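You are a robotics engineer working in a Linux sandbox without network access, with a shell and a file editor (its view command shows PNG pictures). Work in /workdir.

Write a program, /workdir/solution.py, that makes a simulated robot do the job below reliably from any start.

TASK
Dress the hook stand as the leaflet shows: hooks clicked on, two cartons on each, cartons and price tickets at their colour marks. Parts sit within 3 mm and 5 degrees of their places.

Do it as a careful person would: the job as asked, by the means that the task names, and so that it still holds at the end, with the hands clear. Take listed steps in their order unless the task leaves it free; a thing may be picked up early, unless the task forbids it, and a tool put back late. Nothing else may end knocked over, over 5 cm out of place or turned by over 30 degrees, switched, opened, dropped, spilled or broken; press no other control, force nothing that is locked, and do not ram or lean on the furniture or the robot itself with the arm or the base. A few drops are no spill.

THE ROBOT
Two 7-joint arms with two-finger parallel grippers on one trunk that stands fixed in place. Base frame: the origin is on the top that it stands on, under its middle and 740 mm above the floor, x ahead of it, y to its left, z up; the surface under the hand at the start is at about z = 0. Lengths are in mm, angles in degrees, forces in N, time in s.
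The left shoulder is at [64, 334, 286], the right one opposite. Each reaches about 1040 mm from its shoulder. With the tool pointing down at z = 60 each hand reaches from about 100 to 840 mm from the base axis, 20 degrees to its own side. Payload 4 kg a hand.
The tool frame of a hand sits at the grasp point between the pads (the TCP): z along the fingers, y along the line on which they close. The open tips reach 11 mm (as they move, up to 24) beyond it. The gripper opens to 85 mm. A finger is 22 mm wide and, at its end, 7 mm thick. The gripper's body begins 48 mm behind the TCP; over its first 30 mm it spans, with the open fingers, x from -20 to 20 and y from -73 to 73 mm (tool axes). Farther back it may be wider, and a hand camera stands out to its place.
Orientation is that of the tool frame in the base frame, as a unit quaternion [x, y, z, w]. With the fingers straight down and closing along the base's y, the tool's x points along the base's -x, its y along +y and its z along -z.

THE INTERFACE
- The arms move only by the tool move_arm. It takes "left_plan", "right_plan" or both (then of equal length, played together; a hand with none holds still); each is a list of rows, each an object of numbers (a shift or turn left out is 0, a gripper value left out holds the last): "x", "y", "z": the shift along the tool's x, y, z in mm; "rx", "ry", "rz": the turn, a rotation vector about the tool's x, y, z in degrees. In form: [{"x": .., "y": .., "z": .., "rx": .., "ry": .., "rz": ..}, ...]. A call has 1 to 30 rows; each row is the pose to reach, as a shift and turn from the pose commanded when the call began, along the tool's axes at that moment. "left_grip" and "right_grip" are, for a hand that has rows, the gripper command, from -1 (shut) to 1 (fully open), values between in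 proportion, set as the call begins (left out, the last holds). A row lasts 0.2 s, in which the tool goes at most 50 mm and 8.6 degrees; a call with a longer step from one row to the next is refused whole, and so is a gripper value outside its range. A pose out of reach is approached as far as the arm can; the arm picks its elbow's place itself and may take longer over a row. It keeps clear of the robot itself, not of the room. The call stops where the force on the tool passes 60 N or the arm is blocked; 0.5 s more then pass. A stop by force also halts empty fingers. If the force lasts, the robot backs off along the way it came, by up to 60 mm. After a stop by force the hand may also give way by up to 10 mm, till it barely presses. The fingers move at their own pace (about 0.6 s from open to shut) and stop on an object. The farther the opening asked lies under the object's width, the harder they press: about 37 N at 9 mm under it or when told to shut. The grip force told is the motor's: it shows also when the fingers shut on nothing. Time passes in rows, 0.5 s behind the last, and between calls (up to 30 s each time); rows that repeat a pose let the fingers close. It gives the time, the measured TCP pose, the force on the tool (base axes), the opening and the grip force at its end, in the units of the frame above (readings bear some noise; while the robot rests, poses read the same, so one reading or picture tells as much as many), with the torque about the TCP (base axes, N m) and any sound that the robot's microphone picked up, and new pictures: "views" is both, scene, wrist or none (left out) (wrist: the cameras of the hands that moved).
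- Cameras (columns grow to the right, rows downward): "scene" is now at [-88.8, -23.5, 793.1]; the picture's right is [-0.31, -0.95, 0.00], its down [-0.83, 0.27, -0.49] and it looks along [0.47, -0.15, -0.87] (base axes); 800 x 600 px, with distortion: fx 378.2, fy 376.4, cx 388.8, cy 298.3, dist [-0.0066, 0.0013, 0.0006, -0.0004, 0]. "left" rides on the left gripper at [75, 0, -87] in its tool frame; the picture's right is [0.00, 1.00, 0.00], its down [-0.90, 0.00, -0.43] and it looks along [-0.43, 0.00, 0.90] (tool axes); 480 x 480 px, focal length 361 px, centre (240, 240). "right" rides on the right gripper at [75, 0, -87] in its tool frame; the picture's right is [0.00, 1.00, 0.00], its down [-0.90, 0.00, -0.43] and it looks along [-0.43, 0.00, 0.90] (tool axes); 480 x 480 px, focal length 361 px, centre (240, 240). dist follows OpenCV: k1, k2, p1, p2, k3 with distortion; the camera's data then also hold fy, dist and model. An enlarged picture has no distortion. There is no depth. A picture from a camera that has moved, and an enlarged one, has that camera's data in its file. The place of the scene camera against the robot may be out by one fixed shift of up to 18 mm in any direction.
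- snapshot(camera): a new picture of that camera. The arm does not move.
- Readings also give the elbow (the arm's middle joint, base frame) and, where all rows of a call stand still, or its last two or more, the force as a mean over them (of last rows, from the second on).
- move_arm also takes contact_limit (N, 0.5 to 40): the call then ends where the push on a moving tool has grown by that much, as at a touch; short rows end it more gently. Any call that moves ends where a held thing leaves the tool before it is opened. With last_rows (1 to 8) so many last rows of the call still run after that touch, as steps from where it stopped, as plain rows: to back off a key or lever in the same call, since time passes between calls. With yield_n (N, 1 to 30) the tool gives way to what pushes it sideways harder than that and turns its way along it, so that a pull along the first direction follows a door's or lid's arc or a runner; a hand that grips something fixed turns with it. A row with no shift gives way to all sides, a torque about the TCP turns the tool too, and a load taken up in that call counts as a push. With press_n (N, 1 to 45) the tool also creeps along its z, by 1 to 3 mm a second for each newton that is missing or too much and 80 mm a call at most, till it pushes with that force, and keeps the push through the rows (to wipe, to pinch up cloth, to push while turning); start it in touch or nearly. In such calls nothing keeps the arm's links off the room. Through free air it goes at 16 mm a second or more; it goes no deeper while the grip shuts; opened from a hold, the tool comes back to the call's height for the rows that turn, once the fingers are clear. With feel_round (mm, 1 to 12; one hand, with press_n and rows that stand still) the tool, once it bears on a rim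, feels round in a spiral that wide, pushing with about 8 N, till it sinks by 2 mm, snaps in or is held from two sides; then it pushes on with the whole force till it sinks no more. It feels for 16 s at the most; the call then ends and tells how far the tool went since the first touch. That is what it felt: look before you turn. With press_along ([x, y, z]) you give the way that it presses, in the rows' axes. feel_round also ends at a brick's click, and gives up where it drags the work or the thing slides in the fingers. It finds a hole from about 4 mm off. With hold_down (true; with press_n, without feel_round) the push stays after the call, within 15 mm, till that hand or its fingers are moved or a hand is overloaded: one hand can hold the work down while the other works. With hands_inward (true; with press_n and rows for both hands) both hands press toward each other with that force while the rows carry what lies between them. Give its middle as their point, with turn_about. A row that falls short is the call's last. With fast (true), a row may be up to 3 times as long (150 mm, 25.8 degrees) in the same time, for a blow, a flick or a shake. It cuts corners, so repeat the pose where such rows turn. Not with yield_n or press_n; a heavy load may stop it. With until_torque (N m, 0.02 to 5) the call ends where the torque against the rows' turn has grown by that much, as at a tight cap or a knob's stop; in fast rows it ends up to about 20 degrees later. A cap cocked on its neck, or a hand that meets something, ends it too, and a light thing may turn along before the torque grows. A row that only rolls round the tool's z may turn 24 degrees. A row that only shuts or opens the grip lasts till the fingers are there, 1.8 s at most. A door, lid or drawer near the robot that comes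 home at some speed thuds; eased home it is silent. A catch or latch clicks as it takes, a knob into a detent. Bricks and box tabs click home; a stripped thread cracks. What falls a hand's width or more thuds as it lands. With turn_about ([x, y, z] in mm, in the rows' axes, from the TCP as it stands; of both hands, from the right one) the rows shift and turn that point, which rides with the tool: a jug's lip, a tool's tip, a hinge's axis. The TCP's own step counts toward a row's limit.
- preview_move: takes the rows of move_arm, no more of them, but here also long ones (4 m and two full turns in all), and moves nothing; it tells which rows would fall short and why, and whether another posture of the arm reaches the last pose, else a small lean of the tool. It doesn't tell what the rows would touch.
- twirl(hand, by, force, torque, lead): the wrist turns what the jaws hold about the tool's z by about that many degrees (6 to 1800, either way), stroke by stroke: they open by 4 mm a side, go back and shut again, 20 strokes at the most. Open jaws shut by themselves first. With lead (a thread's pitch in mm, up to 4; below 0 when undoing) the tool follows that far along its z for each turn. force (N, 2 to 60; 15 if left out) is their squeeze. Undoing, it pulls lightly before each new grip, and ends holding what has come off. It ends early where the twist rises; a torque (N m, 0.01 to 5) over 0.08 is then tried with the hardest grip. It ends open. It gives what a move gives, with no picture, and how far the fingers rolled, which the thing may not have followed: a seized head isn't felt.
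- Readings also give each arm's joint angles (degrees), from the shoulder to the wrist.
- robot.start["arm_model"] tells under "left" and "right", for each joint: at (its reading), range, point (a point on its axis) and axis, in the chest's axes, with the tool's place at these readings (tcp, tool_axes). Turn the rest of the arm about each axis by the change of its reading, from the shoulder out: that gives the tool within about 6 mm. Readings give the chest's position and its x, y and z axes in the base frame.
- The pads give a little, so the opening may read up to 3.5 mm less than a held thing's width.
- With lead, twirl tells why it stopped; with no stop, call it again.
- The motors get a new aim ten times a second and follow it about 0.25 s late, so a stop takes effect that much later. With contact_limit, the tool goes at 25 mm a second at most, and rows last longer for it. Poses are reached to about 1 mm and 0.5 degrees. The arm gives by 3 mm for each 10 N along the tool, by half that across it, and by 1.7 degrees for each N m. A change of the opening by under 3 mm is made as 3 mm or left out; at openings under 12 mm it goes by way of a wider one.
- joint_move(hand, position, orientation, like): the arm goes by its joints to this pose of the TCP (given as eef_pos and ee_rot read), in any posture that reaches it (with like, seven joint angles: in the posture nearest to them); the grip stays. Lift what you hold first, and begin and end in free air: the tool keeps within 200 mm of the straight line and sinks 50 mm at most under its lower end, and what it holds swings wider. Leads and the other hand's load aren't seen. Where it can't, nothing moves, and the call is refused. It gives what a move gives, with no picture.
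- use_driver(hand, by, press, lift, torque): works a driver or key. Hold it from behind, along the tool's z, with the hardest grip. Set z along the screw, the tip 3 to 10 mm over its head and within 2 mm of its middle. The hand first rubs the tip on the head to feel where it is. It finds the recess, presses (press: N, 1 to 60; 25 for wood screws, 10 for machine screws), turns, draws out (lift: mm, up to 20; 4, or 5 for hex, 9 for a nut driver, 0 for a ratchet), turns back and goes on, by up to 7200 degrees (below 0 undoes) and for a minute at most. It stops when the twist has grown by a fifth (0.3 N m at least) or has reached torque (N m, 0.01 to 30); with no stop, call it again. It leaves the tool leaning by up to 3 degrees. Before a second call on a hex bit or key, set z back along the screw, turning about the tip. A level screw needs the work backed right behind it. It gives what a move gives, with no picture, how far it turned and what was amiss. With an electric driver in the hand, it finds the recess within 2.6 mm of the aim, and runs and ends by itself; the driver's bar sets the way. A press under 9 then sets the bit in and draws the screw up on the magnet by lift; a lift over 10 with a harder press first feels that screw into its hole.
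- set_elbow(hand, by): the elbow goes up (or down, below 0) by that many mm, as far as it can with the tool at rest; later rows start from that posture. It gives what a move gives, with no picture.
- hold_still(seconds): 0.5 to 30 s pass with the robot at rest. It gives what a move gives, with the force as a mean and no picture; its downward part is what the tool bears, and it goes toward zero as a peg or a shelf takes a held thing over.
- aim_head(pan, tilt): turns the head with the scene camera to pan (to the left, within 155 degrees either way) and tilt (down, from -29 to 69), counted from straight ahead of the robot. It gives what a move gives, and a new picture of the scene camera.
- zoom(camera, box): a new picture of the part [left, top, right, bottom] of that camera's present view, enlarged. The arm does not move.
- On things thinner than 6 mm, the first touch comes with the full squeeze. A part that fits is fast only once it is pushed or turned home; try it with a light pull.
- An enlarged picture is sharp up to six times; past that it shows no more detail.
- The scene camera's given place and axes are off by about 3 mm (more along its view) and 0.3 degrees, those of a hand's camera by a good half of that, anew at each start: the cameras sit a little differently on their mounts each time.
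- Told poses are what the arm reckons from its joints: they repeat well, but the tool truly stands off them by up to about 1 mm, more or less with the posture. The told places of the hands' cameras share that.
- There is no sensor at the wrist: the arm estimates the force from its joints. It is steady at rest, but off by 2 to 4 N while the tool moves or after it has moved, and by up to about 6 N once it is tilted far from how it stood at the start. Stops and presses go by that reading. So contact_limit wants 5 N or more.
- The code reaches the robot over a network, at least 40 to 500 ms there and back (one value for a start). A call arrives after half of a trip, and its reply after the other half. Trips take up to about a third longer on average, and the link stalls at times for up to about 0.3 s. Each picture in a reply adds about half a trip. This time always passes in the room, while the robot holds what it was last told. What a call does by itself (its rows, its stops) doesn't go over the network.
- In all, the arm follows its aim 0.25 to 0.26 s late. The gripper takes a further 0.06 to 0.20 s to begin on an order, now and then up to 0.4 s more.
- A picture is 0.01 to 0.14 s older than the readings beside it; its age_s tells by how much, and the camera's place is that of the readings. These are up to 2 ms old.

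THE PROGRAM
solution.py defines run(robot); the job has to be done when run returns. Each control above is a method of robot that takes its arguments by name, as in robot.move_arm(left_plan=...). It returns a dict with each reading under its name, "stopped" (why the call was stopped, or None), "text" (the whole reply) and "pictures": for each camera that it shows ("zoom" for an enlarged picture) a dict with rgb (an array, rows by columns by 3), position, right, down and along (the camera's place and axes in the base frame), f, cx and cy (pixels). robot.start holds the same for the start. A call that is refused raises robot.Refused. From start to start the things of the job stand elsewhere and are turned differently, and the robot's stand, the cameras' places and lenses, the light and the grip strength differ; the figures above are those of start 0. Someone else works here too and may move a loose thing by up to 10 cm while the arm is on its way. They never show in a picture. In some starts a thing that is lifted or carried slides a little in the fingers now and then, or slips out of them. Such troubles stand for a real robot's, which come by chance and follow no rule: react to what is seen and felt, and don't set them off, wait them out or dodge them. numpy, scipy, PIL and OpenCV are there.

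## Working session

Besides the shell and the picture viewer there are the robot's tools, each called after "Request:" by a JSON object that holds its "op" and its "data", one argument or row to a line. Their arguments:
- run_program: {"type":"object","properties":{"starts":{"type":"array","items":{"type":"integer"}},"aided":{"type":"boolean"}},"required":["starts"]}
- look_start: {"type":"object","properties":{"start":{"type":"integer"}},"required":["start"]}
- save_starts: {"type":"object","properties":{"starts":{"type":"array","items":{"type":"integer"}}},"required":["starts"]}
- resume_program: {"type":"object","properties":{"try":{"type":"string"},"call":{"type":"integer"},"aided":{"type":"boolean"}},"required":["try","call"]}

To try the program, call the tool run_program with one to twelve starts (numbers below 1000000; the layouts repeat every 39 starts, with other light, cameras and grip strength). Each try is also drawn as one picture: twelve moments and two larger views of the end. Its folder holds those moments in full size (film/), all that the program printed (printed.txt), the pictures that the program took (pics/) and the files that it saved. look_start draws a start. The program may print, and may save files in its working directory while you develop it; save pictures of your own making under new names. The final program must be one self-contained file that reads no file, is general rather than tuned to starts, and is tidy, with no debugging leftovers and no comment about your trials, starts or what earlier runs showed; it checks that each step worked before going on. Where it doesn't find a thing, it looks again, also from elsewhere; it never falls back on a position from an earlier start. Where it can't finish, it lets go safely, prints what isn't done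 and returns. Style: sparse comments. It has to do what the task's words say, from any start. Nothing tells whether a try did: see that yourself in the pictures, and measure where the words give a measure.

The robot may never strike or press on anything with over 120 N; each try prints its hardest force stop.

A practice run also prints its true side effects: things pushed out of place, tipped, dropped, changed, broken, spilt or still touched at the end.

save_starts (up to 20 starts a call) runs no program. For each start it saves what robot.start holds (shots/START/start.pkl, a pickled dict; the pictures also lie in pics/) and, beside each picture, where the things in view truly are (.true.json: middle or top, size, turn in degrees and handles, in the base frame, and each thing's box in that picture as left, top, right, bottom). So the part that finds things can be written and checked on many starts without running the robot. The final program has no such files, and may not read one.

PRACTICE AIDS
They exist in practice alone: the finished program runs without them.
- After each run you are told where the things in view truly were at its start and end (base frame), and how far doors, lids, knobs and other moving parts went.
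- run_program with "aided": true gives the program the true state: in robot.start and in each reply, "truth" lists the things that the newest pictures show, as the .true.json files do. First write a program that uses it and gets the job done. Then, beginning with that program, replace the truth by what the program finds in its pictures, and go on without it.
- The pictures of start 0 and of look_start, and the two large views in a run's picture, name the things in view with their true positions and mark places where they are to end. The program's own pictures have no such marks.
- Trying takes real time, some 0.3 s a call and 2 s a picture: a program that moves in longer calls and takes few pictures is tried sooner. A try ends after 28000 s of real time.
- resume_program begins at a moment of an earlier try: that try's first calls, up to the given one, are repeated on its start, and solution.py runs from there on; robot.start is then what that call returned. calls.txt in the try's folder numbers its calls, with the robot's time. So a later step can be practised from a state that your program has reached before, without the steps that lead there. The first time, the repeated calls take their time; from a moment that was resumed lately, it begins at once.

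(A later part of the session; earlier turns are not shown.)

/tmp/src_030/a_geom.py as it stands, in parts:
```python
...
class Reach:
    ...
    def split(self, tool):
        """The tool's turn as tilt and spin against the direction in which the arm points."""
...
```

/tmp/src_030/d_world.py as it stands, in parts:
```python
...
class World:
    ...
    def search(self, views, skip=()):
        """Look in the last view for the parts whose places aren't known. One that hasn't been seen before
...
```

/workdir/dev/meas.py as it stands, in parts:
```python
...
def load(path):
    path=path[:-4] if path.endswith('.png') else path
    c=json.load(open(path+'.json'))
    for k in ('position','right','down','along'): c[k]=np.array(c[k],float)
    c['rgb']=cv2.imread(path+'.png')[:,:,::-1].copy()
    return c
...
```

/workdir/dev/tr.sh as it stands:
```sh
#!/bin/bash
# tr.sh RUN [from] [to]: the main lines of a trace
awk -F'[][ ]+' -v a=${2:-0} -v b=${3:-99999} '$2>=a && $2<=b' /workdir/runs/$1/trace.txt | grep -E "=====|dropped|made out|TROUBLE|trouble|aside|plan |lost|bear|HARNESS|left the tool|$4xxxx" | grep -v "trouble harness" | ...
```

View /tmp/m.png

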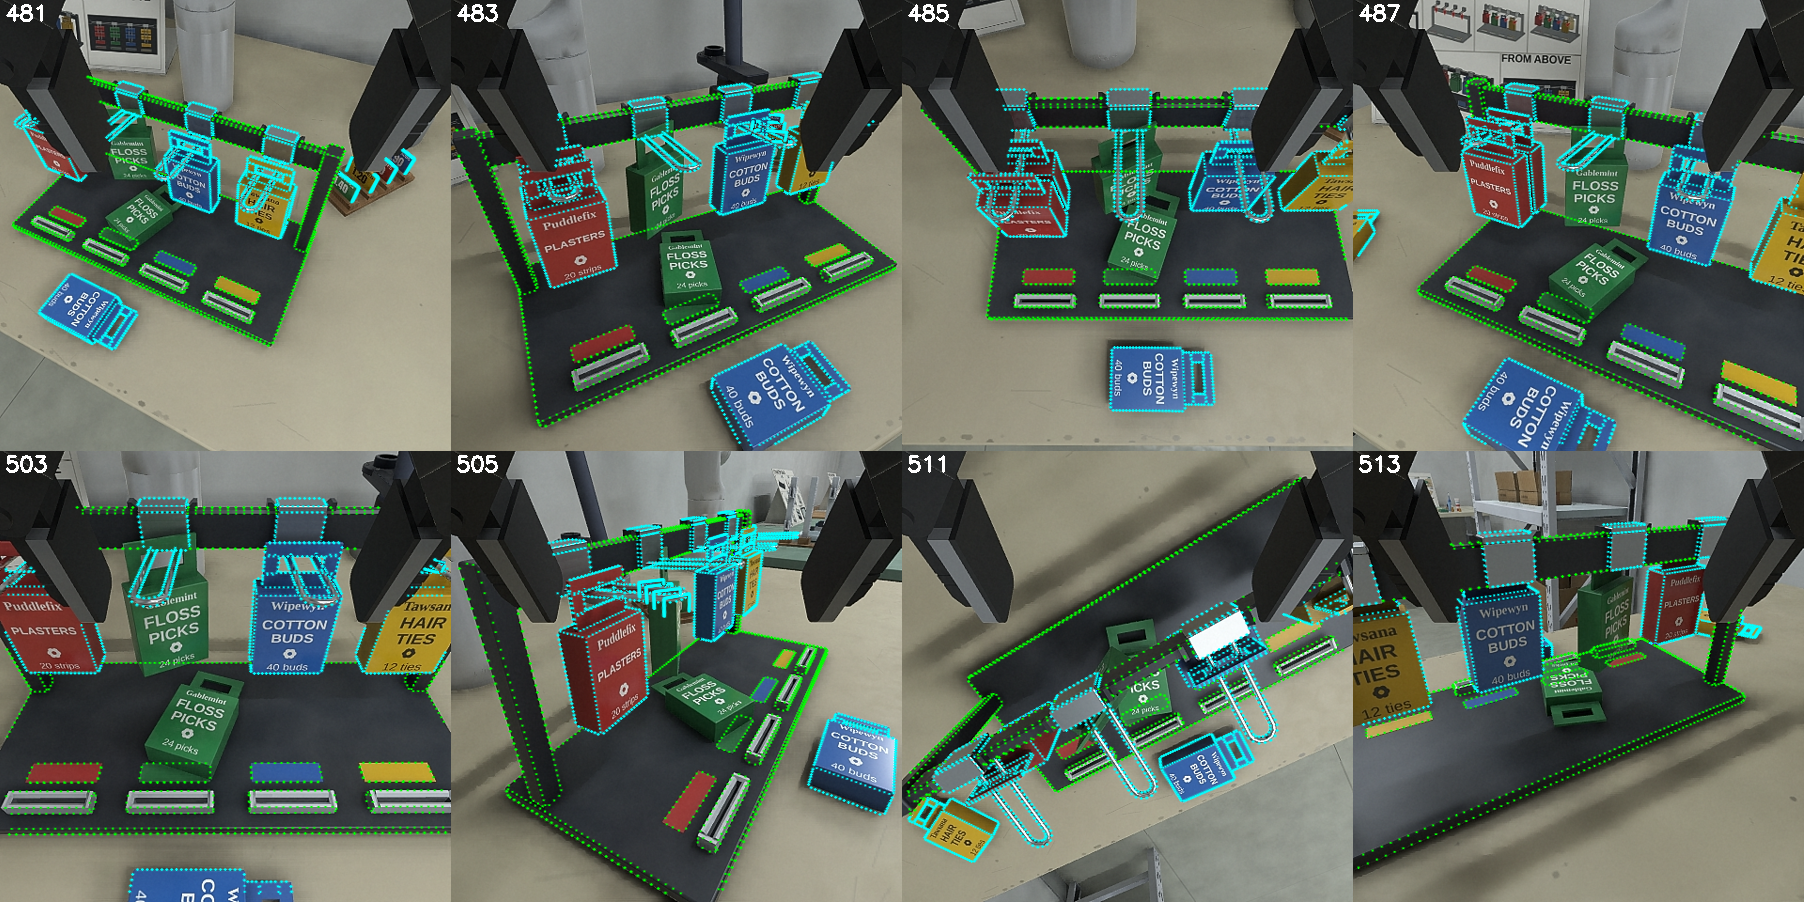

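```bash
cd /workdir && awk -F'[][ ]+' '$2>=776 && $2<=796' runs/030_start23/trace.txt | grep -v "  try" | cut -c1-220; echo; awk -F'[][ ]+' '$2>=1050 && $2<=1066' runs/030_start23/trace.txt | grep -v "  try" | cut -c1-220
```

```text
[776 1363.9] travel 1 [480.7, -187.7, 179.6, 30.2, 34.6, -179.8] [1.4 0.2] [ 24.  51.   6.  62.   1. 102.  11.]
[776 1363.9] study green [ 340. -281.   40.] 6310
[776 1363.9]   made out 372 green [395.2, -289.3, 22.0, -62.5, -89.2, 42.9]
[776 1363.9] plan shift green [395.2, -289.3, 22.0, -62.5, -89.2, 42.9] -18.3 [180.0, 44.0, -0.0] (76, 4) [345.0, 60.1, 11.0, 0.2, -90.0, 0.0]
[778 1370.1] travel 1 [423.3, -299.0, 151.0, -18.9, 46.6, -179.4] [1.1 0.3] [  4.  51.  16.  77. -18. 100.  -3.]
[778 1370.1]   part [394.7, -288.3, 21.5, -23.2, -89.4, 4.1] [ 0.99 83.    0.87] 1.5
[782 1380.3]   gap 53.0 15.5 [0.7 0.2]
[784 1383.7]   load False [16.7, 0.9, -1.9, -2.1, -39.0, 1.5] [ 0.87 82.    0.89] 34
[787 1389.8]   preview right hand would fall short: row 15, 16 (row 15: joint 6 at its end (1 is at the shoulder); short by 7.0 mm and 2.0 degrees; no clear posture reaches the last pose from here; it does with the tool 
[788 1389.8]   preview right hand would fall short: row 16, 17 (row 16: joint 6 at its end (1 is at the shoulder); short by 9.0 mm and 2.0 degrees; no clear posture reaches the last pose from here; it does with the tool 
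[788 1389.8] TROUBLE the arm falls short
[791 1395.6] travel 1 [301.6, 59.8, 219.7, 5.5, 6.1, 179.7] [1.6 0.3] [ 54.  28.  -1.  87.  -4.  69. -48.]
[792 1402.8]   ! stopped in row 5 (right hand): the force on the tool changed by as much as was asked; the commanded pose now lies on the row's line, as far along as t []
[793 1403.8]   !  ['heard: thud']
[795 1406.6]   lost green [328.7, 62.3, 93.8, -172.9, -11.1, -179.9] [ 0.15 48.   -0.49]
[795 1406.6] ===== back green carton

[1051 1866.1] stand [305.5, -248.7, 0.4, 0.1, 0.0, 0.0] [  0.96 395.     1.  ] 0 18.0
[1051 1866.1]   examine green ticket [-0.3, -0.4, -0.9, 0.0, -0.1, -0.2] [ 1.   56.    0.74] 1
[1051 1866.1]   off [-0.3 -0.4 -0.9] 0.2
[1051 1866.1] ===== blue ticket
[1051 1866.1] plan fit blue [102.9, 13.1, 7.4, 145.0, 0.1, -0.1] 9.4 [0.0, 40.0, 180.0] (60, 4) None
[1053 1875.3] travel 1 [142.1, -13.2, 158.8, -35.2, 40.2, -179.9] [1.1 0.4] [ 43.  23.   5. 128. -52.  56. -33.]
[1053 1875.3]   part [103.2, 12.9, 7.3, 145.6, 0.0, -0.2] [ 1.  56.   0.8] 0.6
[1057 1884.6]   gap 49.9 36.9 [1.  0.1]
[1059 1888.3]   load False [-1.7, 0.9, -0.3, -0.4, -2.4, -0.2] [ 1.  75.   0.8] 1
[1059 1888.3] TROUBLE the part can't be fitted as it is held
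[1062 1892.3] travel 1 [312.4, 58.9, 173.6, 0.9, 42.4, -179.6] [0.7 0. ] [ 41.  51.   2.  68. -27.  96. -33.]
[1062 1892.3]   load True [-0.0, -0.0, -0.0, 0.0, 0.0, 0.0] [ 0.95 75.    0.83] 1
```

```bash
cd /workdir && dev/tr.sh 030_start13 0 260 "part \[|" | head -60
```

```text
[ 22   53.5] ===== hook at the red mark
[ 22   53.5] plan fit metal [218.5, -599.0, 0.0, 33.7, 4.7, 0.3] 24.0 [0.0, 20.0, 180.0] (52, 2) None
[ 30   69.3]   part [218.0, -599.0, -0.4, 33.8, 4.5, 0.2] [  0.62 104.     0.67] 0.8
[ 36   80.8] HARNESS drop gate metal
[ 39   84.6] dropped [ 304. -379.    0.]
[ 41   86.3] ===== hook at the red mark
[ 51  101.1]   made out 284 metal [375.6, -378.1, 13.8, -41.1, -6.6, 1.4]
[ 51  101.1] plan fit metal [375.6, -378.1, 13.8, -41.1, -6.6, 1.4] 24.0 [0.0, 20.0, 180.0] (52, 2) None
[ 54  108.5]   part [376.6, -378.5, 13.4, -41.3, -7.3, 0.6] [  0.97 128.     0.82] 1.3
[ 68  131.0] ===== hook at the green mark
[ 68  131.0] plan fit metal [203.9, -475.0, 0.1, -7.0, 5.0, -0.3] 24.0 [0.0, 20.0, 180.0] (52, 2) None
[ 70  133.0]   part [203.5, -473.9, -0.1, -7.7, 5.0, -0.6] [  0.79 100.     0.76] 1.4
[ 84  156.4] ===== hook at the blue mark
[ 84  156.4] plan fit metal [438.3, -20.1, -0.7, -0.5, 5.1, -0.2] 22.5 [0.0, 27.5, 180.0] (52, 2) None
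[ 86  159.2]   part [438.0, -20.4, -0.7, -0.6, 5.0, -0.4] [ 0.7  84.    0.54] 0.4
[100  181.8] ===== hook at the yellow mark
[100  181.8] plan fit metal [422.4, -533.1, 0.5, 5.3, 5.2, -0.3] 20.5 [0.0, 2.5, 180.0] (52, 2) None
[102  184.9]   part [422.0, -532.2, 1.1, 4.9, 5.1, -0.2] [  0.89 130.     0.7 ] 1.2
[111  198.5] HARNESS drop near metal
[115  203.0] dropped [ 304. -121.    0.]
[117  204.9] ===== hook at the yellow mark
[136  231.9]   made out 284 metal [304.5, -122.9, 40.2, -178.3, 20.6, 179.5]
[136  231.9] plan shift metal [304.5, -122.9, 40.2, -178.3, 20.6, 179.5] -17.1 [180.0, -52.0, -0.0] (52, 4) [402.6, 0.7, 28.9, -50.0, 13.0, 180.0]
[138  241.2]   part [304.2, -122.6, 40.6, -178.2, 22.2, 179.7] [ 1.   41.    0.81] 1.8
[151  272.2] plan shift metal [402.8, -0.7, 28.9, -50.1, 12.7, -179.9] -8.0 [180.0, 40.0, -0.0] (52, 2) [373.6, 147.7, 7.2, 130.0, -90.0, 0.0]
[154  280.1]   part [403.1, -1.8, 29.1, -50.0, 12.7, -179.8] [  0.81 111.     0.67] 1.1
[165  300.6] plan shift metal [373.6, 147.7, 7.2, 130.0, -90.0, 0.0] 2.0 [-180.0, -41.0, -180.0] (42, 2) [-7.9, 193.0, 0.6, -25.0, 5.0, 0.0]
[173  316.2]   part [375.5, 145.9, 6.8, -119.5, -89.9, -110.6] [  0.44 127.     0.88] 2.7
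[173  316.2] TROUBLE the part is not as it seemed
[174  318.0] ===== hook at the yellow mark
[199  366.6]   made out 284 metal [375.6, 145.5, 6.7, 147.7, -89.8, -17.1]
[199  366.6] plan shift metal [375.6, 145.5, 6.7, 147.7, -89.8, -17.1] 2.0 [-180.0, -41.0, -180.0] (42, 2) [-7.9, 193.0, 0.6, -25.0, 5.0, 0.0]
[201  375.4]   part [375.7, 145.9, 6.5, -133.9, -89.9, -96.0] [  0.44 131.     0.9 ] 0.5
[201  375.4] TROUBLE the part is not as it seemed
[202  377.1] ===== hook at the yellow mark
[222  413.0]   made out 284 metal [375.6, 145.7, 6.6, 174.2, -89.7, -43.4]
[222  413.0] plan shift metal [375.6, 145.7, 6.6, 174.2, -89.7, -43.4] 2.0 [-180.0, -41.0, -180.0] (42, 2) [-7.9, 193.0, 0.6, -25.0, 5.0, 0.0]
[224  422.9]   part [375.5, 146.0, 6.6, -129.8, -89.9, -100.2] [  0.45 129.     0.88] 0.5
[224  422.9] TROUBLE the part is not as it seemed
[225  424.7] ===== hook at the yellow mark
[250  473.8]   made out 284 metal [375.6, 145.6, 6.6, 154.5, -89.8, -24.1]
[250  473.8] plan shift metal [375.6, 145.6, 6.6, 154.5, -89.8, -24.1] 2.0 [-180.0, -41.0, -180.0] (42, 2) [-7.9, 193.0, 0.6, -25.0, 5.0, 0.0]
[252  483.4]   part [375.6, 145.7, 6.6, 173.5, -89.9, -43.5] [  0.45 131.     0.86] 0.3
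[252  483.4] TROUBLE the part is not as it seemed
[253  485.2] ===== hook at the yellow mark
```

```bash
cd /workdir && dev/tr.sh 030_start3 0 400 "load |" | head -80 | cut -c1-170
```

```text
[ 38   80.6] ===== hook at the red mark
[ 38   80.6] plan fit metal [335.6, -16.3, 1.0, -28.9, 5.0, -0.3] 24.0 [0.0, 20.0, 180.0] (52, 2) None
[ 44   94.5]   load False [0.3, 1.1, 0.0, -0.1, -0.1, -0.2] [  0.96 136.     0.82] 1
[ 46   97.8] HARNESS drop gate metal
[ 49  101.7] dropped [ 306. -428.    0.]
[ 51  103.3] ===== hook at the red mark
[ 51  103.3] plan fit metal [303.1, -427.3, 163.5, 0.3, 4.8, 2.3] 23.7 [0.0, 20.0, 180.0] (52, 2) None
[ 58  113.0]   load False [0.4, 0.7, 3.8, -0.3, 7.4, -0.5] [  0.99 138.     0.82] 1
[ 58  113.0] TROUBLE the part can't be fitted as it is held
[ 61  117.6]   load False [0.2, 0.0, 0.3, -0.1, 0.5, -0.5] [  0.99 138.     0.82] 1
[ 66  124.8] ===== hook at the green mark
[ 66  124.8] plan fit metal [269.2, -820.1, 0.6, 0.1, 5.0, 0.0] 24.0 [0.0, 20.0, 180.0] (52, 2) None
[ 72  135.2]   load False [1.7, 1.2, -0.2, -0.0, -0.5, -0.2] [  0.99 136.     0.8 ] 1
[ 75  139.6] HARNESS drop near metal
[ 79  144.2] dropped [ 306. -342.    0.]
[ 81  145.8] ===== hook at the green mark
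[ 81  145.8] plan press metal [302.5, -342.0, 152.6, -0.1, 1.2, 0.3] None None None None
[ 84  148.7] TROUBLE the hook doesn't sit on the rail
[ 85  150.4] ===== hook at the blue mark
[ 85  150.4] plan fit metal [301.8, -342.0, 162.6, 0.3, 1.0, 0.1] 20.6 [0.0, 20.0, 180.0] (52, 2) None
[ 91  157.9]   load False [1.2, 1.3, 3.4, -0.1, 5.5, -0.0] [  0.99 138.     0.83] 1
[ 91  157.9] TROUBLE the part can't be fitted as it is held
[ 96  164.6]   load False [-1.6, -0.2, -1.4, 0.2, 4.8, -0.3] [  0.95 138.     0.81] 1
[101  172.6] ===== hook at the blue mark
[101  172.6] plan fit metal [69.2, 140.0, 0.6, 0.1, 5.0, 0.0] 24.0 [0.0, 20.0, 180.0] (52, 2) None
[107  183.1]   load False [0.7, 1.3, -0.1, -0.1, -0.2, -0.2] [  0.95 136.     0.81] 1
[109  185.0]   ! the held thing left the tool ['heard: thud']
[109  185.0] trouble the held thing left the tool
[110  186.6] dropped [135. -67.   0.]
[110  186.6] ===== hook at the yellow mark
[118  200.7]   made out 284 metal [104.9, -2.4, 0.2, 17.7, 4.8, 0.7]
[118  200.7] plan fit metal [234.3, -535.6, -0.1, -16.3, 4.8, 0.1] 21.5 [0.0, 7.5, 180.0] (52, 2) None
[126  218.2]   load False [0.6, 1.2, 0.7, -0.4, 0.1, -0.3] [  0.93 138.     0.81] 1
[130  222.0] HARNESS drop gate metal
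[133  225.7] dropped [ 305. -169.    0.]
[135  227.4] ===== hook at the yellow mark
[171  295.0]   made out 284 metal [327.7, -246.7, 28.0, -72.7, 4.9, 92.0]
[171  295.0] plan shift metal [327.7, -246.7, 28.0, -72.7, 4.9, 92.0] -9.6 [-90.0, 56.0, 0.0] (36.3, 4) [411.3, -16.4, 15.5, -154.9, 4.0, 90.0]
[179  313.1]   load False [-0.7, -0.3, -0.7, 1.6, -0.4, -1.1] [  1.   131.     0.68] 1
[181  316.3]   load False [-0.0, -0.1, -0.2, 0.1, 0.1, -0.2] [  0.88 135.     0.82] 1
[186  323.7] plan fit metal [104.9, -2.4, 0.2, 17.7, 4.8, 0.7] 21.5 [0.0, 12.5, 180.0] (52, 2) None
[192  336.1]   load False [1.9, 1.0, -0.5, -0.1, 0.4, -0.2] [  0.98 139.     0.77] 1
[194  338.6]   load False [0.2, -0.1, -0.1, 0.1, -0.6, -0.3] [  1.   139.     0.82] 1
[195  339.7]   load False [-0.0, 0.1, 0.0, -0.1, 0.1, -0.1] [  0.99 139.     0.82] 1
[202  349.7] ===== hook at the red mark
[202  349.7] plan fit metal [426.4, -554.7, 0.6, 14.1, 5.1, 0.4] 9.1 [0.0, 35.0, 180.0] (40, 2) None
[208  364.8]   load False [0.0, 1.1, -0.3, -0.5, -0.1, -0.1] [  0.98 133.     0.79] 1
[210  366.9]   load False [0.1, 0.0, 0.0, -0.1, -0.2, -0.1] [  0.98 129.     0.75] 1
[211  368.1]   load False [-0.1, -0.0, -0.0, 0.0, -0.0, -0.1] [  0.99 128.     0.78] 1
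[218  378.4] ===== hook at the green mark
[218  378.4] plan shift metal [410.4, -16.4, 15.5, -154.1, 4.0, 89.9] -1.0 [90.0, 52.0, 180.0] (36.3, 2) [407.9, -7.0, 0.6, -154.9, 5.0, 0.0]
[227  396.4]   load False [-1.0, -0.3, -2.2, -0.1, -0.5, 11.7] [  0.98 122.     0.82] 1
[229  400.5]   load False [0.0, -0.6, -0.1, -0.0, -0.2, -0.2] [  0.98 126.     0.85] 1
[229  400.5] TROUBLE there is no room to set the part down
[232  406.4]   load False [-0.0, -0.3, 0.1, 0.0, 0.3, 0.7] [  0.98 126.     0.83] 1
[237  413.6] ===== hook at the green mark
[237  413.6] plan shift metal [411.3, -16.4, 15.5, -154.9, 4.0, 90.0] -1.2 [90.0, 52.0, 180.0] (36.3, 2) [407.9, -7.0, 0.6, -154.9, 5.0, 0.0]
[244  426.4]   load False [-1.0, -0.8, 0.1, 0.1, 0.1, 11.0] [  0.98 126.     0.83] 1
[246  430.5]   load False [0.1, 1.0, -0.5, -0.0, -0.0, 0.3] [  0.98 122.     0.83] 1
[246  430.5] TROUBLE there is no room to set the part down
[249  436.5]   load False [-0.0, 0.5, -0.1, -0.0, 0.1, 0.8] [  0.95 122.     0.78] 1
[254  444.0] ===== hook at the blue mark
[254  444.0] plan shift metal [411.3, -16.4, 15.5, -154.9, 4.0, 90.0] -1.2 [90.0, 52.0, 180.0] (36.3, 2) [407.9, -7.0, 0.6, -154.9, 5.0, 0.0]
[261  456.8]   load False [-0.9, -1.4, 0.3, -0.1, -0.5, 11.0] [  0.98 123.     0.85] 1
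[263  461.1]   load False [0.1, -0.4, -0.1, -0.0, -0.3, -0.3] [  0.98 125.     0.84] 1
[263  461.1] TROUBLE there is no room to set the part down
[266  467.1]   load False [-0.1, -0.4, 0.1, 0.0, 0.2, 0.5] [  0.98 125.     0.85] 1
[271  474.2] ===== hook at the blue mark
[271  474.2] plan shift metal [411.3, -16.4, 15.5, -154.9, 4.0, 90.0] -1.2 [90.0, 52.0, 180.0] (36.3, 2) [407.9, -7.0, 0.6, -154.9, 5.0, 0.0]
[278  486.9]   load False [-0.9, -0.9, -2.1, -0.1, -0.4, 11.4] [  0.98 126.     0.82] 1
[280  491.1]   load False [0.0, 0.4, -0.2, -0.0, -0.2, 0.2] [  0.98 124.     0.85] 1
[280  491.1] TROUBLE there is no room to set the part down
[283  497.0]   load False [-0.0, -1.0, 0.0, 0.0, 0.3, 0.9] [  0.98 126.     0.82] 1
[288  504.2] ===== hook at the green mark
[288  504.2] plan shift metal [411.3, -16.4, 15.5, -154.9, 4.0, 90.0] -1.2 [90.0, 52.0, 180.0] (36.3, 2) [407.9, -7.0, 0.6, -154.9, 5.0, 0.0]
[295  516.9]   load False [-0.9, -1.6, -1.3, -0.1, -0.4, 9.5] [  0.98 126.     0.74] 1
[297  520.8]   load False [0.1, 0.4, -0.7, -0.0, -0.9, 1.5] [  0.98 126.     0.81] 1
[297  520.8] TROUBLE there is no room to set the part down
[300  526.5]   load False [-0.1, -1.3, 0.2, 0.0, 0.8, 1.2] [  0.98 132.     0.84] 1
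[305  534.0] ===== hook at the green mark
```

```bash
cd /workdir && grep -h -A3 "examine hook" runs/025_start1[39]/trace.txt runs/025_start25/trace.txt | grep -E "examine hook|press" | cut -c1-150 | head -24; awk -F'[][ ]+' '$2>=46 && $2<=92' runs/030_start3/trace.txt | grep -v "travel" | cut -c1-190
```

```text
[ 37   78.9]   examine hook at the red mark [0.3, 0.2, 1.2, -0.1, -0.2, 0.0] [  1.   112.     0.85] 1
[ 38   81.5]   press [-0.1, -1.0, -0.0, 0.1, 0.1, 0.3] [1.8 0.1 2.3] ['snap']
[ 53  104.4]   examine hook at the green mark [0.1, -0.1, 1.0, 0.4, -0.2, -0.1] [  1.   116.     0.85] 1
[ 54  107.0]   press [0.1, -0.6, -0.1, 0.1, -0.0, 0.1] [0.8 0.2 1.8] ['snap']
[ 69  130.8]   examine hook at the blue mark [-0.0, -0.4, 0.7, -0.5, -0.1, -0.3] [  1.   112.     0.83] 1
[ 70  133.5]   press [0.2, -0.4, 0.3, 0.0, 0.1, -0.1] [ 1.4 -0.6  0. ] ['snap']
[ 87  159.0]   examine hook at the yellow mark [-0.1, 0.3, 0.9, 0.1, -0.1, -0.2] [  0.95 116.     0.88] 1
[ 88  161.7]   press [0.5, 0.1, 0.0, -0.1, 0.1, -0.0] [2.  0.5 0.8] ['snap']
[ 62  137.1]   examine hook at the red mark [-0.1, -0.4, 1.0, 0.2, -0.2, -0.1] [  0.98 124.     0.8 ] 1
[ 63  140.1]   press [0.7, 0.3, -0.2, -0.2, 0.1, 0.3] [0.6 0.6 2.5] ['snap']
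[ 82  174.8]   examine hook at the green mark [-0.2, -0.0, 0.8, 0.6, -0.2, -0.0] [  0.99 124.     0.79] 1
[ 83  177.9]   press [0.1, -0.2, 0.3, -0.1, 0.1, 0.1] [-0.7  0.9  1.9] ['snap']
[101  209.6]   examine hook at the blue mark [-0.1, -0.5, 0.7, -0.2, -0.2, -0.1] [  0.99 124.     0.82] 1
[102  212.7]   press [-0.2, -0.6, 0.6, 0.0, -0.0, 0.4] [-0.7  1.3  2.3] ['snap']
[121  245.4]   examine hook at the yellow mark [-0.1, -0.0, 0.9, -0.1, -0.3, -0.1] [  0.92 124.     0.72] 1
[122  248.3]   press [0.6, -0.0, -0.2, 0.0, -0.0, 0.2] [-0.1  0.2  1.6] ['snap']
[ 41   85.2]   examine hook at the red mark [-0.1, -0.5, 1.2, -0.4, -0.2, -0.1] [  1.   120.     0.78] 1
[ 42   87.9]   press [-0.6, 0.6, -0.5, 0.2, -0.0, 0.2] [-1.   1.2  1.9] ['snap']
[ 57  112.8]   examine hook at the green mark [0.1, 0.4, 1.1, 0.2, -0.1, 0.0] [  1.   120.     0.82] 1
[ 58  115.4]   press [-0.1, 0.1, -0.6, -0.1, 0.3, 0.2] [-2.  -0.2  2.6] ['snap']
[ 73  140.7]   examine hook at the blue mark [0.1, -0.6, 1.0, 0.7, 0.1, -0.0] [  1.   120.     0.81] 1
[ 74  143.3]   press [0.1, -0.3, -0.5, -0.0, -0.1, 0.1] [-1.   0.3  3. ] ['snap']
[ 89  169.8]   examine hook at the yellow mark [0.2, -0.2, 1.1, 0.0, -0.3, 0.0] [  0.99 120.     0.86] 1
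[ 90  172.4]   press [-0.0, 0.4, -0.7, 0.4, -0.0, 0.0] [-0.6  0.4  4.1] ['snap']
[ 46   97.8] HARNESS drop gate metal
[ 48  100.2] trouble harness
[ 49  101.7] dropped [ 306. -428.    0.]
[ 51  103.3] stand [304.1, -298.3, 0.2, 0.1, 0.0, 0.0] [  0.96 816.     0.98] 0 47.0
[ 51  103.3]   examine hook at the red mark [-1.2, 0.1, 12.3, 0.2, 4.8, 2.3] [  0.88 149.     0.65] 2
[ 51  103.3] ===== hook at the red mark
[ 51  103.3] plan fit metal [303.1, -427.3, 163.5, 0.3, 4.8, 2.3] 23.7 [0.0, 20.0, 180.0] (52, 2) None
[ 53  105.3]   part [303.1, -426.7, 166.0, 0.2, 8.8, 3.3] [  0.89 123.     0.7 ] 3.5
[ 56  110.7]   gap 30.0 42.1 [1.4 0.2]
[ 58  113.0]   load False [0.4, 0.7, 3.8, -0.3, 7.4, -0.5] [  0.99 138.     0.82] 1
[ 58  113.0] TROUBLE the part can't be fitted as it is held
[ 61  117.6]   load False [0.2, 0.0, 0.3, -0.1, 0.5, -0.5] [  0.99 138.     0.82] 1
[ 66  124.8] ===== hook at the green mark
[ 66  124.8] plan fit metal [269.2, -820.1, 0.6, 0.1, 5.0, 0.0] 24.0 [0.0, 20.0, 180.0] (52, 2) None
[ 68  126.7]   part [268.3, -820.1, 0.1, 0.4, 4.6, -0.2] [  0.92 108.     0.69] 1.4
[ 70  132.5]   gap 30.0 41.4 [0.7 0.5]
[ 72  135.2]   load False [1.7, 1.2, -0.2, -0.0, -0.5, -0.2] [  0.99 136.     0.8 ] 1
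[ 75  139.6] HARNESS drop near metal
[ 77  141.9] trouble harness
[ 79  144.2] dropped [ 306. -342.    0.]
[ 81  145.8] stand [304.4, -298.6, 0.2, 0.1, 0.0, 0.0] [   0.95 1101.      0.97] 0 56.0
[ 81  145.8]   examine hook at the green mark [-2.0, -0.5, 1.5, -0.1, 1.2, 0.3] [  0.84 145.     0.51] 1
[ 81  145.8] ===== hook at the green mark
[ 81  145.8] plan press metal [302.5, -342.0, 152.6, -0.1, 1.2, 0.3] None None None None
[ 84  148.7] stand [304.7, -298.2, 0.1, 0.1, 0.1, 0.0] [  0.9 273.    1. ] 0 0.0
[ 84  148.7]   examine hook at the green mark [-2.9, -0.7, 11.5, 0.2, 1.0, 0.1] [  1.   124.     0.76] 2
[ 84  148.7] TROUBLE the hook doesn't sit on the rail
[ 85  150.4] ===== hook at the blue mark
[ 85  150.4] plan fit metal [301.8, -342.0, 162.6, 0.3, 1.0, 0.1] 20.6 [0.0, 20.0, 180.0] (52, 2) None
[ 87  151.4]   part [302.9, -342.0, 163.6, 0.2, 1.4, -0.4] [  0.98 128.     0.74] 1.7
[ 89  155.6]   gap 30.0 42.0 [1.3 0.2]
[ 91  157.9]   load False [1.2, 1.3, 3.4, -0.1, 5.5, -0.0] [  0.99 138.     0.83] 1
[ 91  157.9] TROUBLE the part can't be fitted as it is held
```

```bash
cd /workdir && for d in runs/02[0-7]*; do echo "== $d $(grep -c 'left the tool' $d/trace.txt)"; grep -E "lost|has gone|been moved|not as it seemed|stay in its|grip missed|met something" $d/trace.txt | head -4 | cut -c1-140; done; ls runs/025_start3; cat runs/025_start3/printed.txt
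```

```text
== runs/020_start16 0
== runs/020_start2 13
[215  692.9]   lost metal [81.6, -395.7, -0.2, -38.1, 4.3, -0.6] [  0.06 128.     0.02]
[312 1083.2] trouble the stand has been moved
== runs/020_start3 9
[523 1508.6] TROUBLE the part is not as it seemed
== runs/020_start4 18
[366 1152.5]   lost blue [140.2, 14.3, -0.8, 109.2, 0.6, 0.2] [ 0.   36.   -0.75]
[665 2305.2]   lost yellow [44.7, -120.6, 7.9, 177.2, 0.8, -0.6] [ 0.27 81.    0.79]
[774 2701.3]   lost red [472.2, -445.4, 1.5, 50.1, -90.0, 0.0] [ 0.02 88.   -0.83]
== runs/021_start16 
== runs/022_start16 2
== runs/022_start2 2
== runs/023_start17 2
== runs/023_start18 0
== runs/023_start19 0
[328  751.8] TROUBLE the hand met something
[730 2452.7] TROUBLE the grip missed
== runs/023_start20 0
== runs/023_start21 0
[ 47  101.5]   lost metal [115.7, -498.3, 0.5, -2.7, 4.9, 0.2] [ 0.75 28.    0.12]
== runs/023_start22 0
[265  491.2] TROUBLE the part is not as it seemed
== runs/024_start21 0
[ 47  101.5]   lost metal [115.7, -498.3, 0.5, -2.7, 4.9, 0.2] [ 0.75 28.    0.12]
[321  610.4] TROUBLE the part is not as it seemed
== runs/025_start11 2
== runs/025_start13 0
== runs/025_start19 0
== runs/025_start23 0
== runs/025_start24 0
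[247  450.6] TROUBLE the part is not as it seemed
== runs/025_start25 0
== runs/025_start3 2
== runs/025_start4 0
== runs/026_start11 4
== runs/027_start4 4
[506 1056.4]   lost metal [186.6, -108.4, 143.0, 168.7, 1.8, -89.8] [ 0.36 85.    0.14]
[627 1382.0]   lost metal [33.7, -722.5, 15.5, -52.1, 4.0, -90.0] [  0.25 130.     0.19]
[729 1585.1]   lost metal [78.3, -766.7, 7.0, -132.2, -89.5, -5.6] [  0.39 144.     0.64]
[729 1585.1] TROUBLE the part has gone
calls.txt
film
film.png
pics
printed.txt
replies.pkl
solution.py
trace.txt
The stand is dressed.
calls 412 clock 744.4 cpu 81grep: runs/021_start16/trace.txt: No such file or directory
grep: runs/021_start16/trace.txt: No such file or directory
```

```bash
cd /workdir && ls runs | tr '\n' ' '; ls shots/3 shots/3/pics; python3 - <<'E'
import json,glob
t=json.load(open(glob.glob('/workdir/shots/3/**/*scene*.true.json',recursive=True)[0]))
print(json.dumps(t)[:900])
E
```

```text
002_start1 003_start0 005_start0 006_start0 007_start0 008_start0 009_start0 010_start0 011_start0 011_start12 011_start13 011_start19 011_start20 011_start4 012_start0 013_start0 013_start1 013_start2 013_start3 014_start0 014_start1 015_start0 015_start1 015_start2 015_start3 015_start4 015_start5 016_start2 016_start4 016_start5 016_start6 016_start7 016_start8 017_start10 017_start11 017_start12 017_start13 017_start14 017_start15 017_start6 017_start9 018_start0 018_start1 018_start7 018_start8 019_start0 019_start11 019_start13 019_start7 020_start16 020_start2 020_start3 020_start4 021_start16 022_start16 022_start2 023_start17 023_start18 023_start19 023_start20 023_start21 023_start22 024_start21 025_start11 025_start13 025_start19 025_start23 025_start24 025_start25 025_start3 025_start4 026_start11 027_start4 028_start4 029_start4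 030_start13 030_start23 030_start24 030_start3 shots/3:
pics
start.pkl

shots/3/pics:
000_left.json
000_left.png
000_left.true.json
000_right.json
000_right.png
000_right.true.json
000_scene.json
000_scene.png
000_scene.true.json
{"time_s": 0.0, "things": [{"name": "plaster carton", "centre": [429.0, -609.0, 49.0], "size": [54.0, 22.0, 97.0], "yaw": 21.0, "tilt": 0, "foot_top_z": [0.0, 97.0], "box": [524, 201, 555, 238]}, {"name": "plaster carton", "centre": [237.0, 52.0, 49.0], "size": [54.0, 22.0, 97.0], "yaw": -66.0, "tilt": 0, "foot_top_z": [0.0, 97.0], "box": [292, 349, 325, 385]}, {"name": "plaster ticket", "centre": [153.0, -140.0, 27.0], "size": [50.0, 3.0, 38.0], "yaw": 77.0, "tilt": 0, "foot_top_z": [8.0, 46.0], "box": [396, 371, 421, 380]}, {"name": "floss carton", "centre": [481.0, 64.0, 49.0], "size": [54.0, 22.0, 97.0], "yaw": -101.0, "tilt": 0, "foot_top_z": [0.0, 97.0], "box": [264, 261, 295, 290]}, {"name": "floss carton", "centre": [293.0, -656.0, 49.0], "size": [54.0, 22.0, 97.0], "yaw": -164.0, "tilt": 0, "foot_top_z": [0.0, 97.0]}, {"name": "floss ticket", "centre": [223.0, -156.0, 27.0], "si
```

```bash
cd /workdir && python3 - <<'E'
import json,glob,re,os,numpy as np
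for d in sorted(glob.glob('runs/01[3-9]*')+glob.glob('runs/02[035]*')+glob.glob('runs/030*')):
    n=int(d.split('start')[1]); f=f'shots/{n}/pics/000_scene.true.json'
    if not os.path.exists(f) or not os.path.exists(d+'/trace.txt'): continue
    T=json.load(open(f))['things']
    P=np.array([t.get('centre') or t.get('top') for t in T if t.get('centre') or t.get('top')])
    out=[]
    for l in open(d+'/trace.txt'):
        if 'dropped' in l or 'shift' in l or 'TROUBLE' in l: break
        m=re.search(r'\[ *(\d+).*found (\d+) (\w+) \[(.*?)\]',l)
        if m:
            x=np.array(eval(m[4])); p=x[:2]+(39*np.array([np.cos(np.radians(x[3])),np.sin(np.radians(x[3]))]) if m[3]=='metal' else 0)
            e=np.linalg.norm(P[:,:2]-p,axis=1).min()
            if e>9: out.append((int(m[1]),m[2],m[3],p.round().tolist(),round(e)))
    if out: print(d,len(T),out)
E
```

```text
runs/013_start1 16 [(9, '372', 'green', [407.0, -867.0], 82), (12, '168', 'blue', [128.0, 18.0], 13)]
runs/013_start2 16 [(9, '284', 'metal', [158.0, -507.0], 90)]
runs/013_start3 16 [(7, '284', 'metal', [131.0, -489.0], 154)]
runs/014_start1 16 [(7, '372', 'green', [407.0, -868.0], 84), (8, '168', 'blue', [-64.0, -623.0], 316)]
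runs/015_start1 16 [(7, '372', 'green', [407.0, -868.0], 84)]
runs/015_start2 16 [(37, '284', 'metal', [208.0, -782.0], 125), (37, '284', 'metal', [157.0, -507.0], 89)]
runs/015_start3 16 [(9, '284', 'metal', [130.0, -490.0], 155)]
runs/015_start5 15 [(10, '284', 'metal', [179.0, -612.0], 99), (10, '284', 'metal', [179.0, -534.0], 175)]
runs/016_start2 16 [(7, '284', 'metal', [158.0, -506.0], 90)]
runs/016_start5 15 [(6, '176', 'blue', [259.0, 60.0], 11), (21, '284', 'metal', [179.0, -534.0], 175), (21, '284', 'metal', [179.0, -611.0], 100)]
runs/016_start6 16 [(5, '284', 'metal', [202.0, -596.0], 87)]
runs/016_start7 16 [(6, '372', 'green', [200.0, -630.0], 98)]
runs/017_start10 15 [(4, '176', 'red', [-14.0, -156.0], 16), (7, '284', 'metal', [186.0, -609.0], 102)]
runs/017_start11 16 [(10, '372', 'yellow', [176.0, -584.0], 95), (12, '176', 'red', [-23.0, -480.0], 97)]
runs/017_start12 16 [(4, '284', 'metal', [165.0, -539.0], 98)]
runs/017_start13 16 [(10, '372', 'blue', [490.0, -685.0], 10)]
runs/017_start14 15 [(7, '372', 'green', [203.0, -674.0], 150), (14, '372', 'blue', [292.0, -734.0], 145)]
runs/017_start15 14 [(11, '372', 'green', [273.0, -804.0], 171), (11, '372', 'blue', [377.0, -790.0], 142), (11, '284', 'metal', [156.0, -526.0], 101)]
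runs/017_start6 16 [(5, '284', 'metal', [202.0, -596.0], 87), (8, '176', 'yellow', [520.0, 148.0], 20), (12, '176', 'blue', [447.0, -832.0], 12)]
runs/017_start9 16 [(7, '284', 'metal', [167.0, -583.0], 130)]
runs/018_start1 16 [(8, '372', 'green', [407.0, -868.0], 83)]
runs/018_start7 16 [(7, '372', 'green', [200.0, -631.0], 99)]
runs/019_start11 16 [(5, '372', 'yellow', [175.0, -587.0], 96)]
runs/019_start7 16 [(5, '372', 'green', [200.0, -631.0], 99)]
runs/020_start2 16 [(5, '284', 'metal', [156.0, -507.0], 89)]
runs/020_start3 16 [(8, '284', 'metal', [130.0, -489.0], 155)]
runs/023_start18 16 [(15, '372', 'green', [238.0, -598.0], 72)]
runs/023_start20 15 [(38, '372', 'yellow', [223.0, -658.0], 99)]
runs/023_start21 15 [(13, '372', 'green', [187.0, -629.0], 87), (13, '284', 'metal', [155.0, -500.0], 124)]
runs/025_start11 16 [(11, '372', 'yellow', [175.0, -586.0], 96)]
runs/025_start13 16 [(10, '176', 'green', [302.0, 46.0], 10)]
runs/025_start23 16 [(52, '372', 'green', [354.0, -780.0], 125)]
runs/025_start24 16 [(23, '372', 'yellow', [236.0, -659.0], 83)]
runs/025_start25 16 [(7, '176', 'yellow', [163.0, -75.0], 12)]
runs/025_start3 16 [(29, '284', 'metal', [130.0, -489.0], 154)]
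runs/030_start23 16 [(40, '372', 'green', [355.0, -780.0], 124)]
runs/030_start24 16 [(23, '372', 'yellow', [236.0, -658.0], 82)]
runs/030_start3 16 [(38, '284', 'metal', [130.0, -490.0], 154)]
```

```bash
cd /workdir && for d in runs/01[3-9]* runs/02[35]* runs/030*; do [ -f $d/trace.txt ] && awk -v d=$d '/dropped|HARNESS|left the tool/{exit} /lost|has gone|been moved|stay in its|seek stand/{print d, $0} /  part \[/{ if ($NF+0>8) print d, $0}' $d/trace.txt | cut -c1-170 | head -3; done
```

```text
runs/014_start1 [241  616.4]   lost green [340.0, -620.0, 0.0, 25.0, 0.0, 0.0] [ 0.15 48.    1.  ]
runs/015_start5 [237  657.4]   part [125.8, -106.8, 7.2, 23.1, -0.1, 0.1] [ 0.29 48.    0.05] 34.5
runs/015_start5 [240  665.9]   lost yellow [139.3, -139.6, 8.8, 19.9, -0.1, -0.2] [ 0.37 78.    0.64]
runs/015_start5 [240  665.9] TROUBLE the part has gone
runs/016_start5 [251  751.8]   part [133.8, -146.2, 1.6, 20.4, 15.0, -3.5] [ 0.69 88.    1.  ] 11.9
runs/016_start5 [252  755.4]   part [141.7, -149.9, 5.3, 14.4, 12.0, -18.1] [ 0.72 76.    0.97] 12.0
runs/016_start5 [253  757.1]   part [138.9, -140.8, 5.7, 18.9, 12.2, -2.0] [ 0.98 42.    1.  ] 12.9
runs/017_start14 [213  524.5]   part [199.6, 15.2, 6.5, 0.2, -0.1, 0.2] [ 0.97 58.    0.98] 8.2
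runs/017_start6 [124  310.4]   lost yellow [519.8, 148.5, 8.2, 122.6, 3.0, -0.0] [ 0. 56.  1.]
runs/017_start6 [155  388.8]   lost blue [446.6, -832.0, 7.7, 92.7, -2.2, 0.3] [ 0. 56. -1.]
runs/023_start21 [ 47  101.5]   lost metal [115.7, -498.3, 0.5, -2.7, 4.9, 0.2] [ 0.75 28.    0.12]
runs/023_start22 [  7   21.8] seek stand [303.5, -251.0, 0.2, -0.0, -0.0, -0.0] [   0.88 1165.      0.94]
runs/025_start25 [254  495.4]   part [156.0, -65.3, 8.9, 12.2, 0.1, 0.5] [ 0.97 58.    1.  ] 8.3
```

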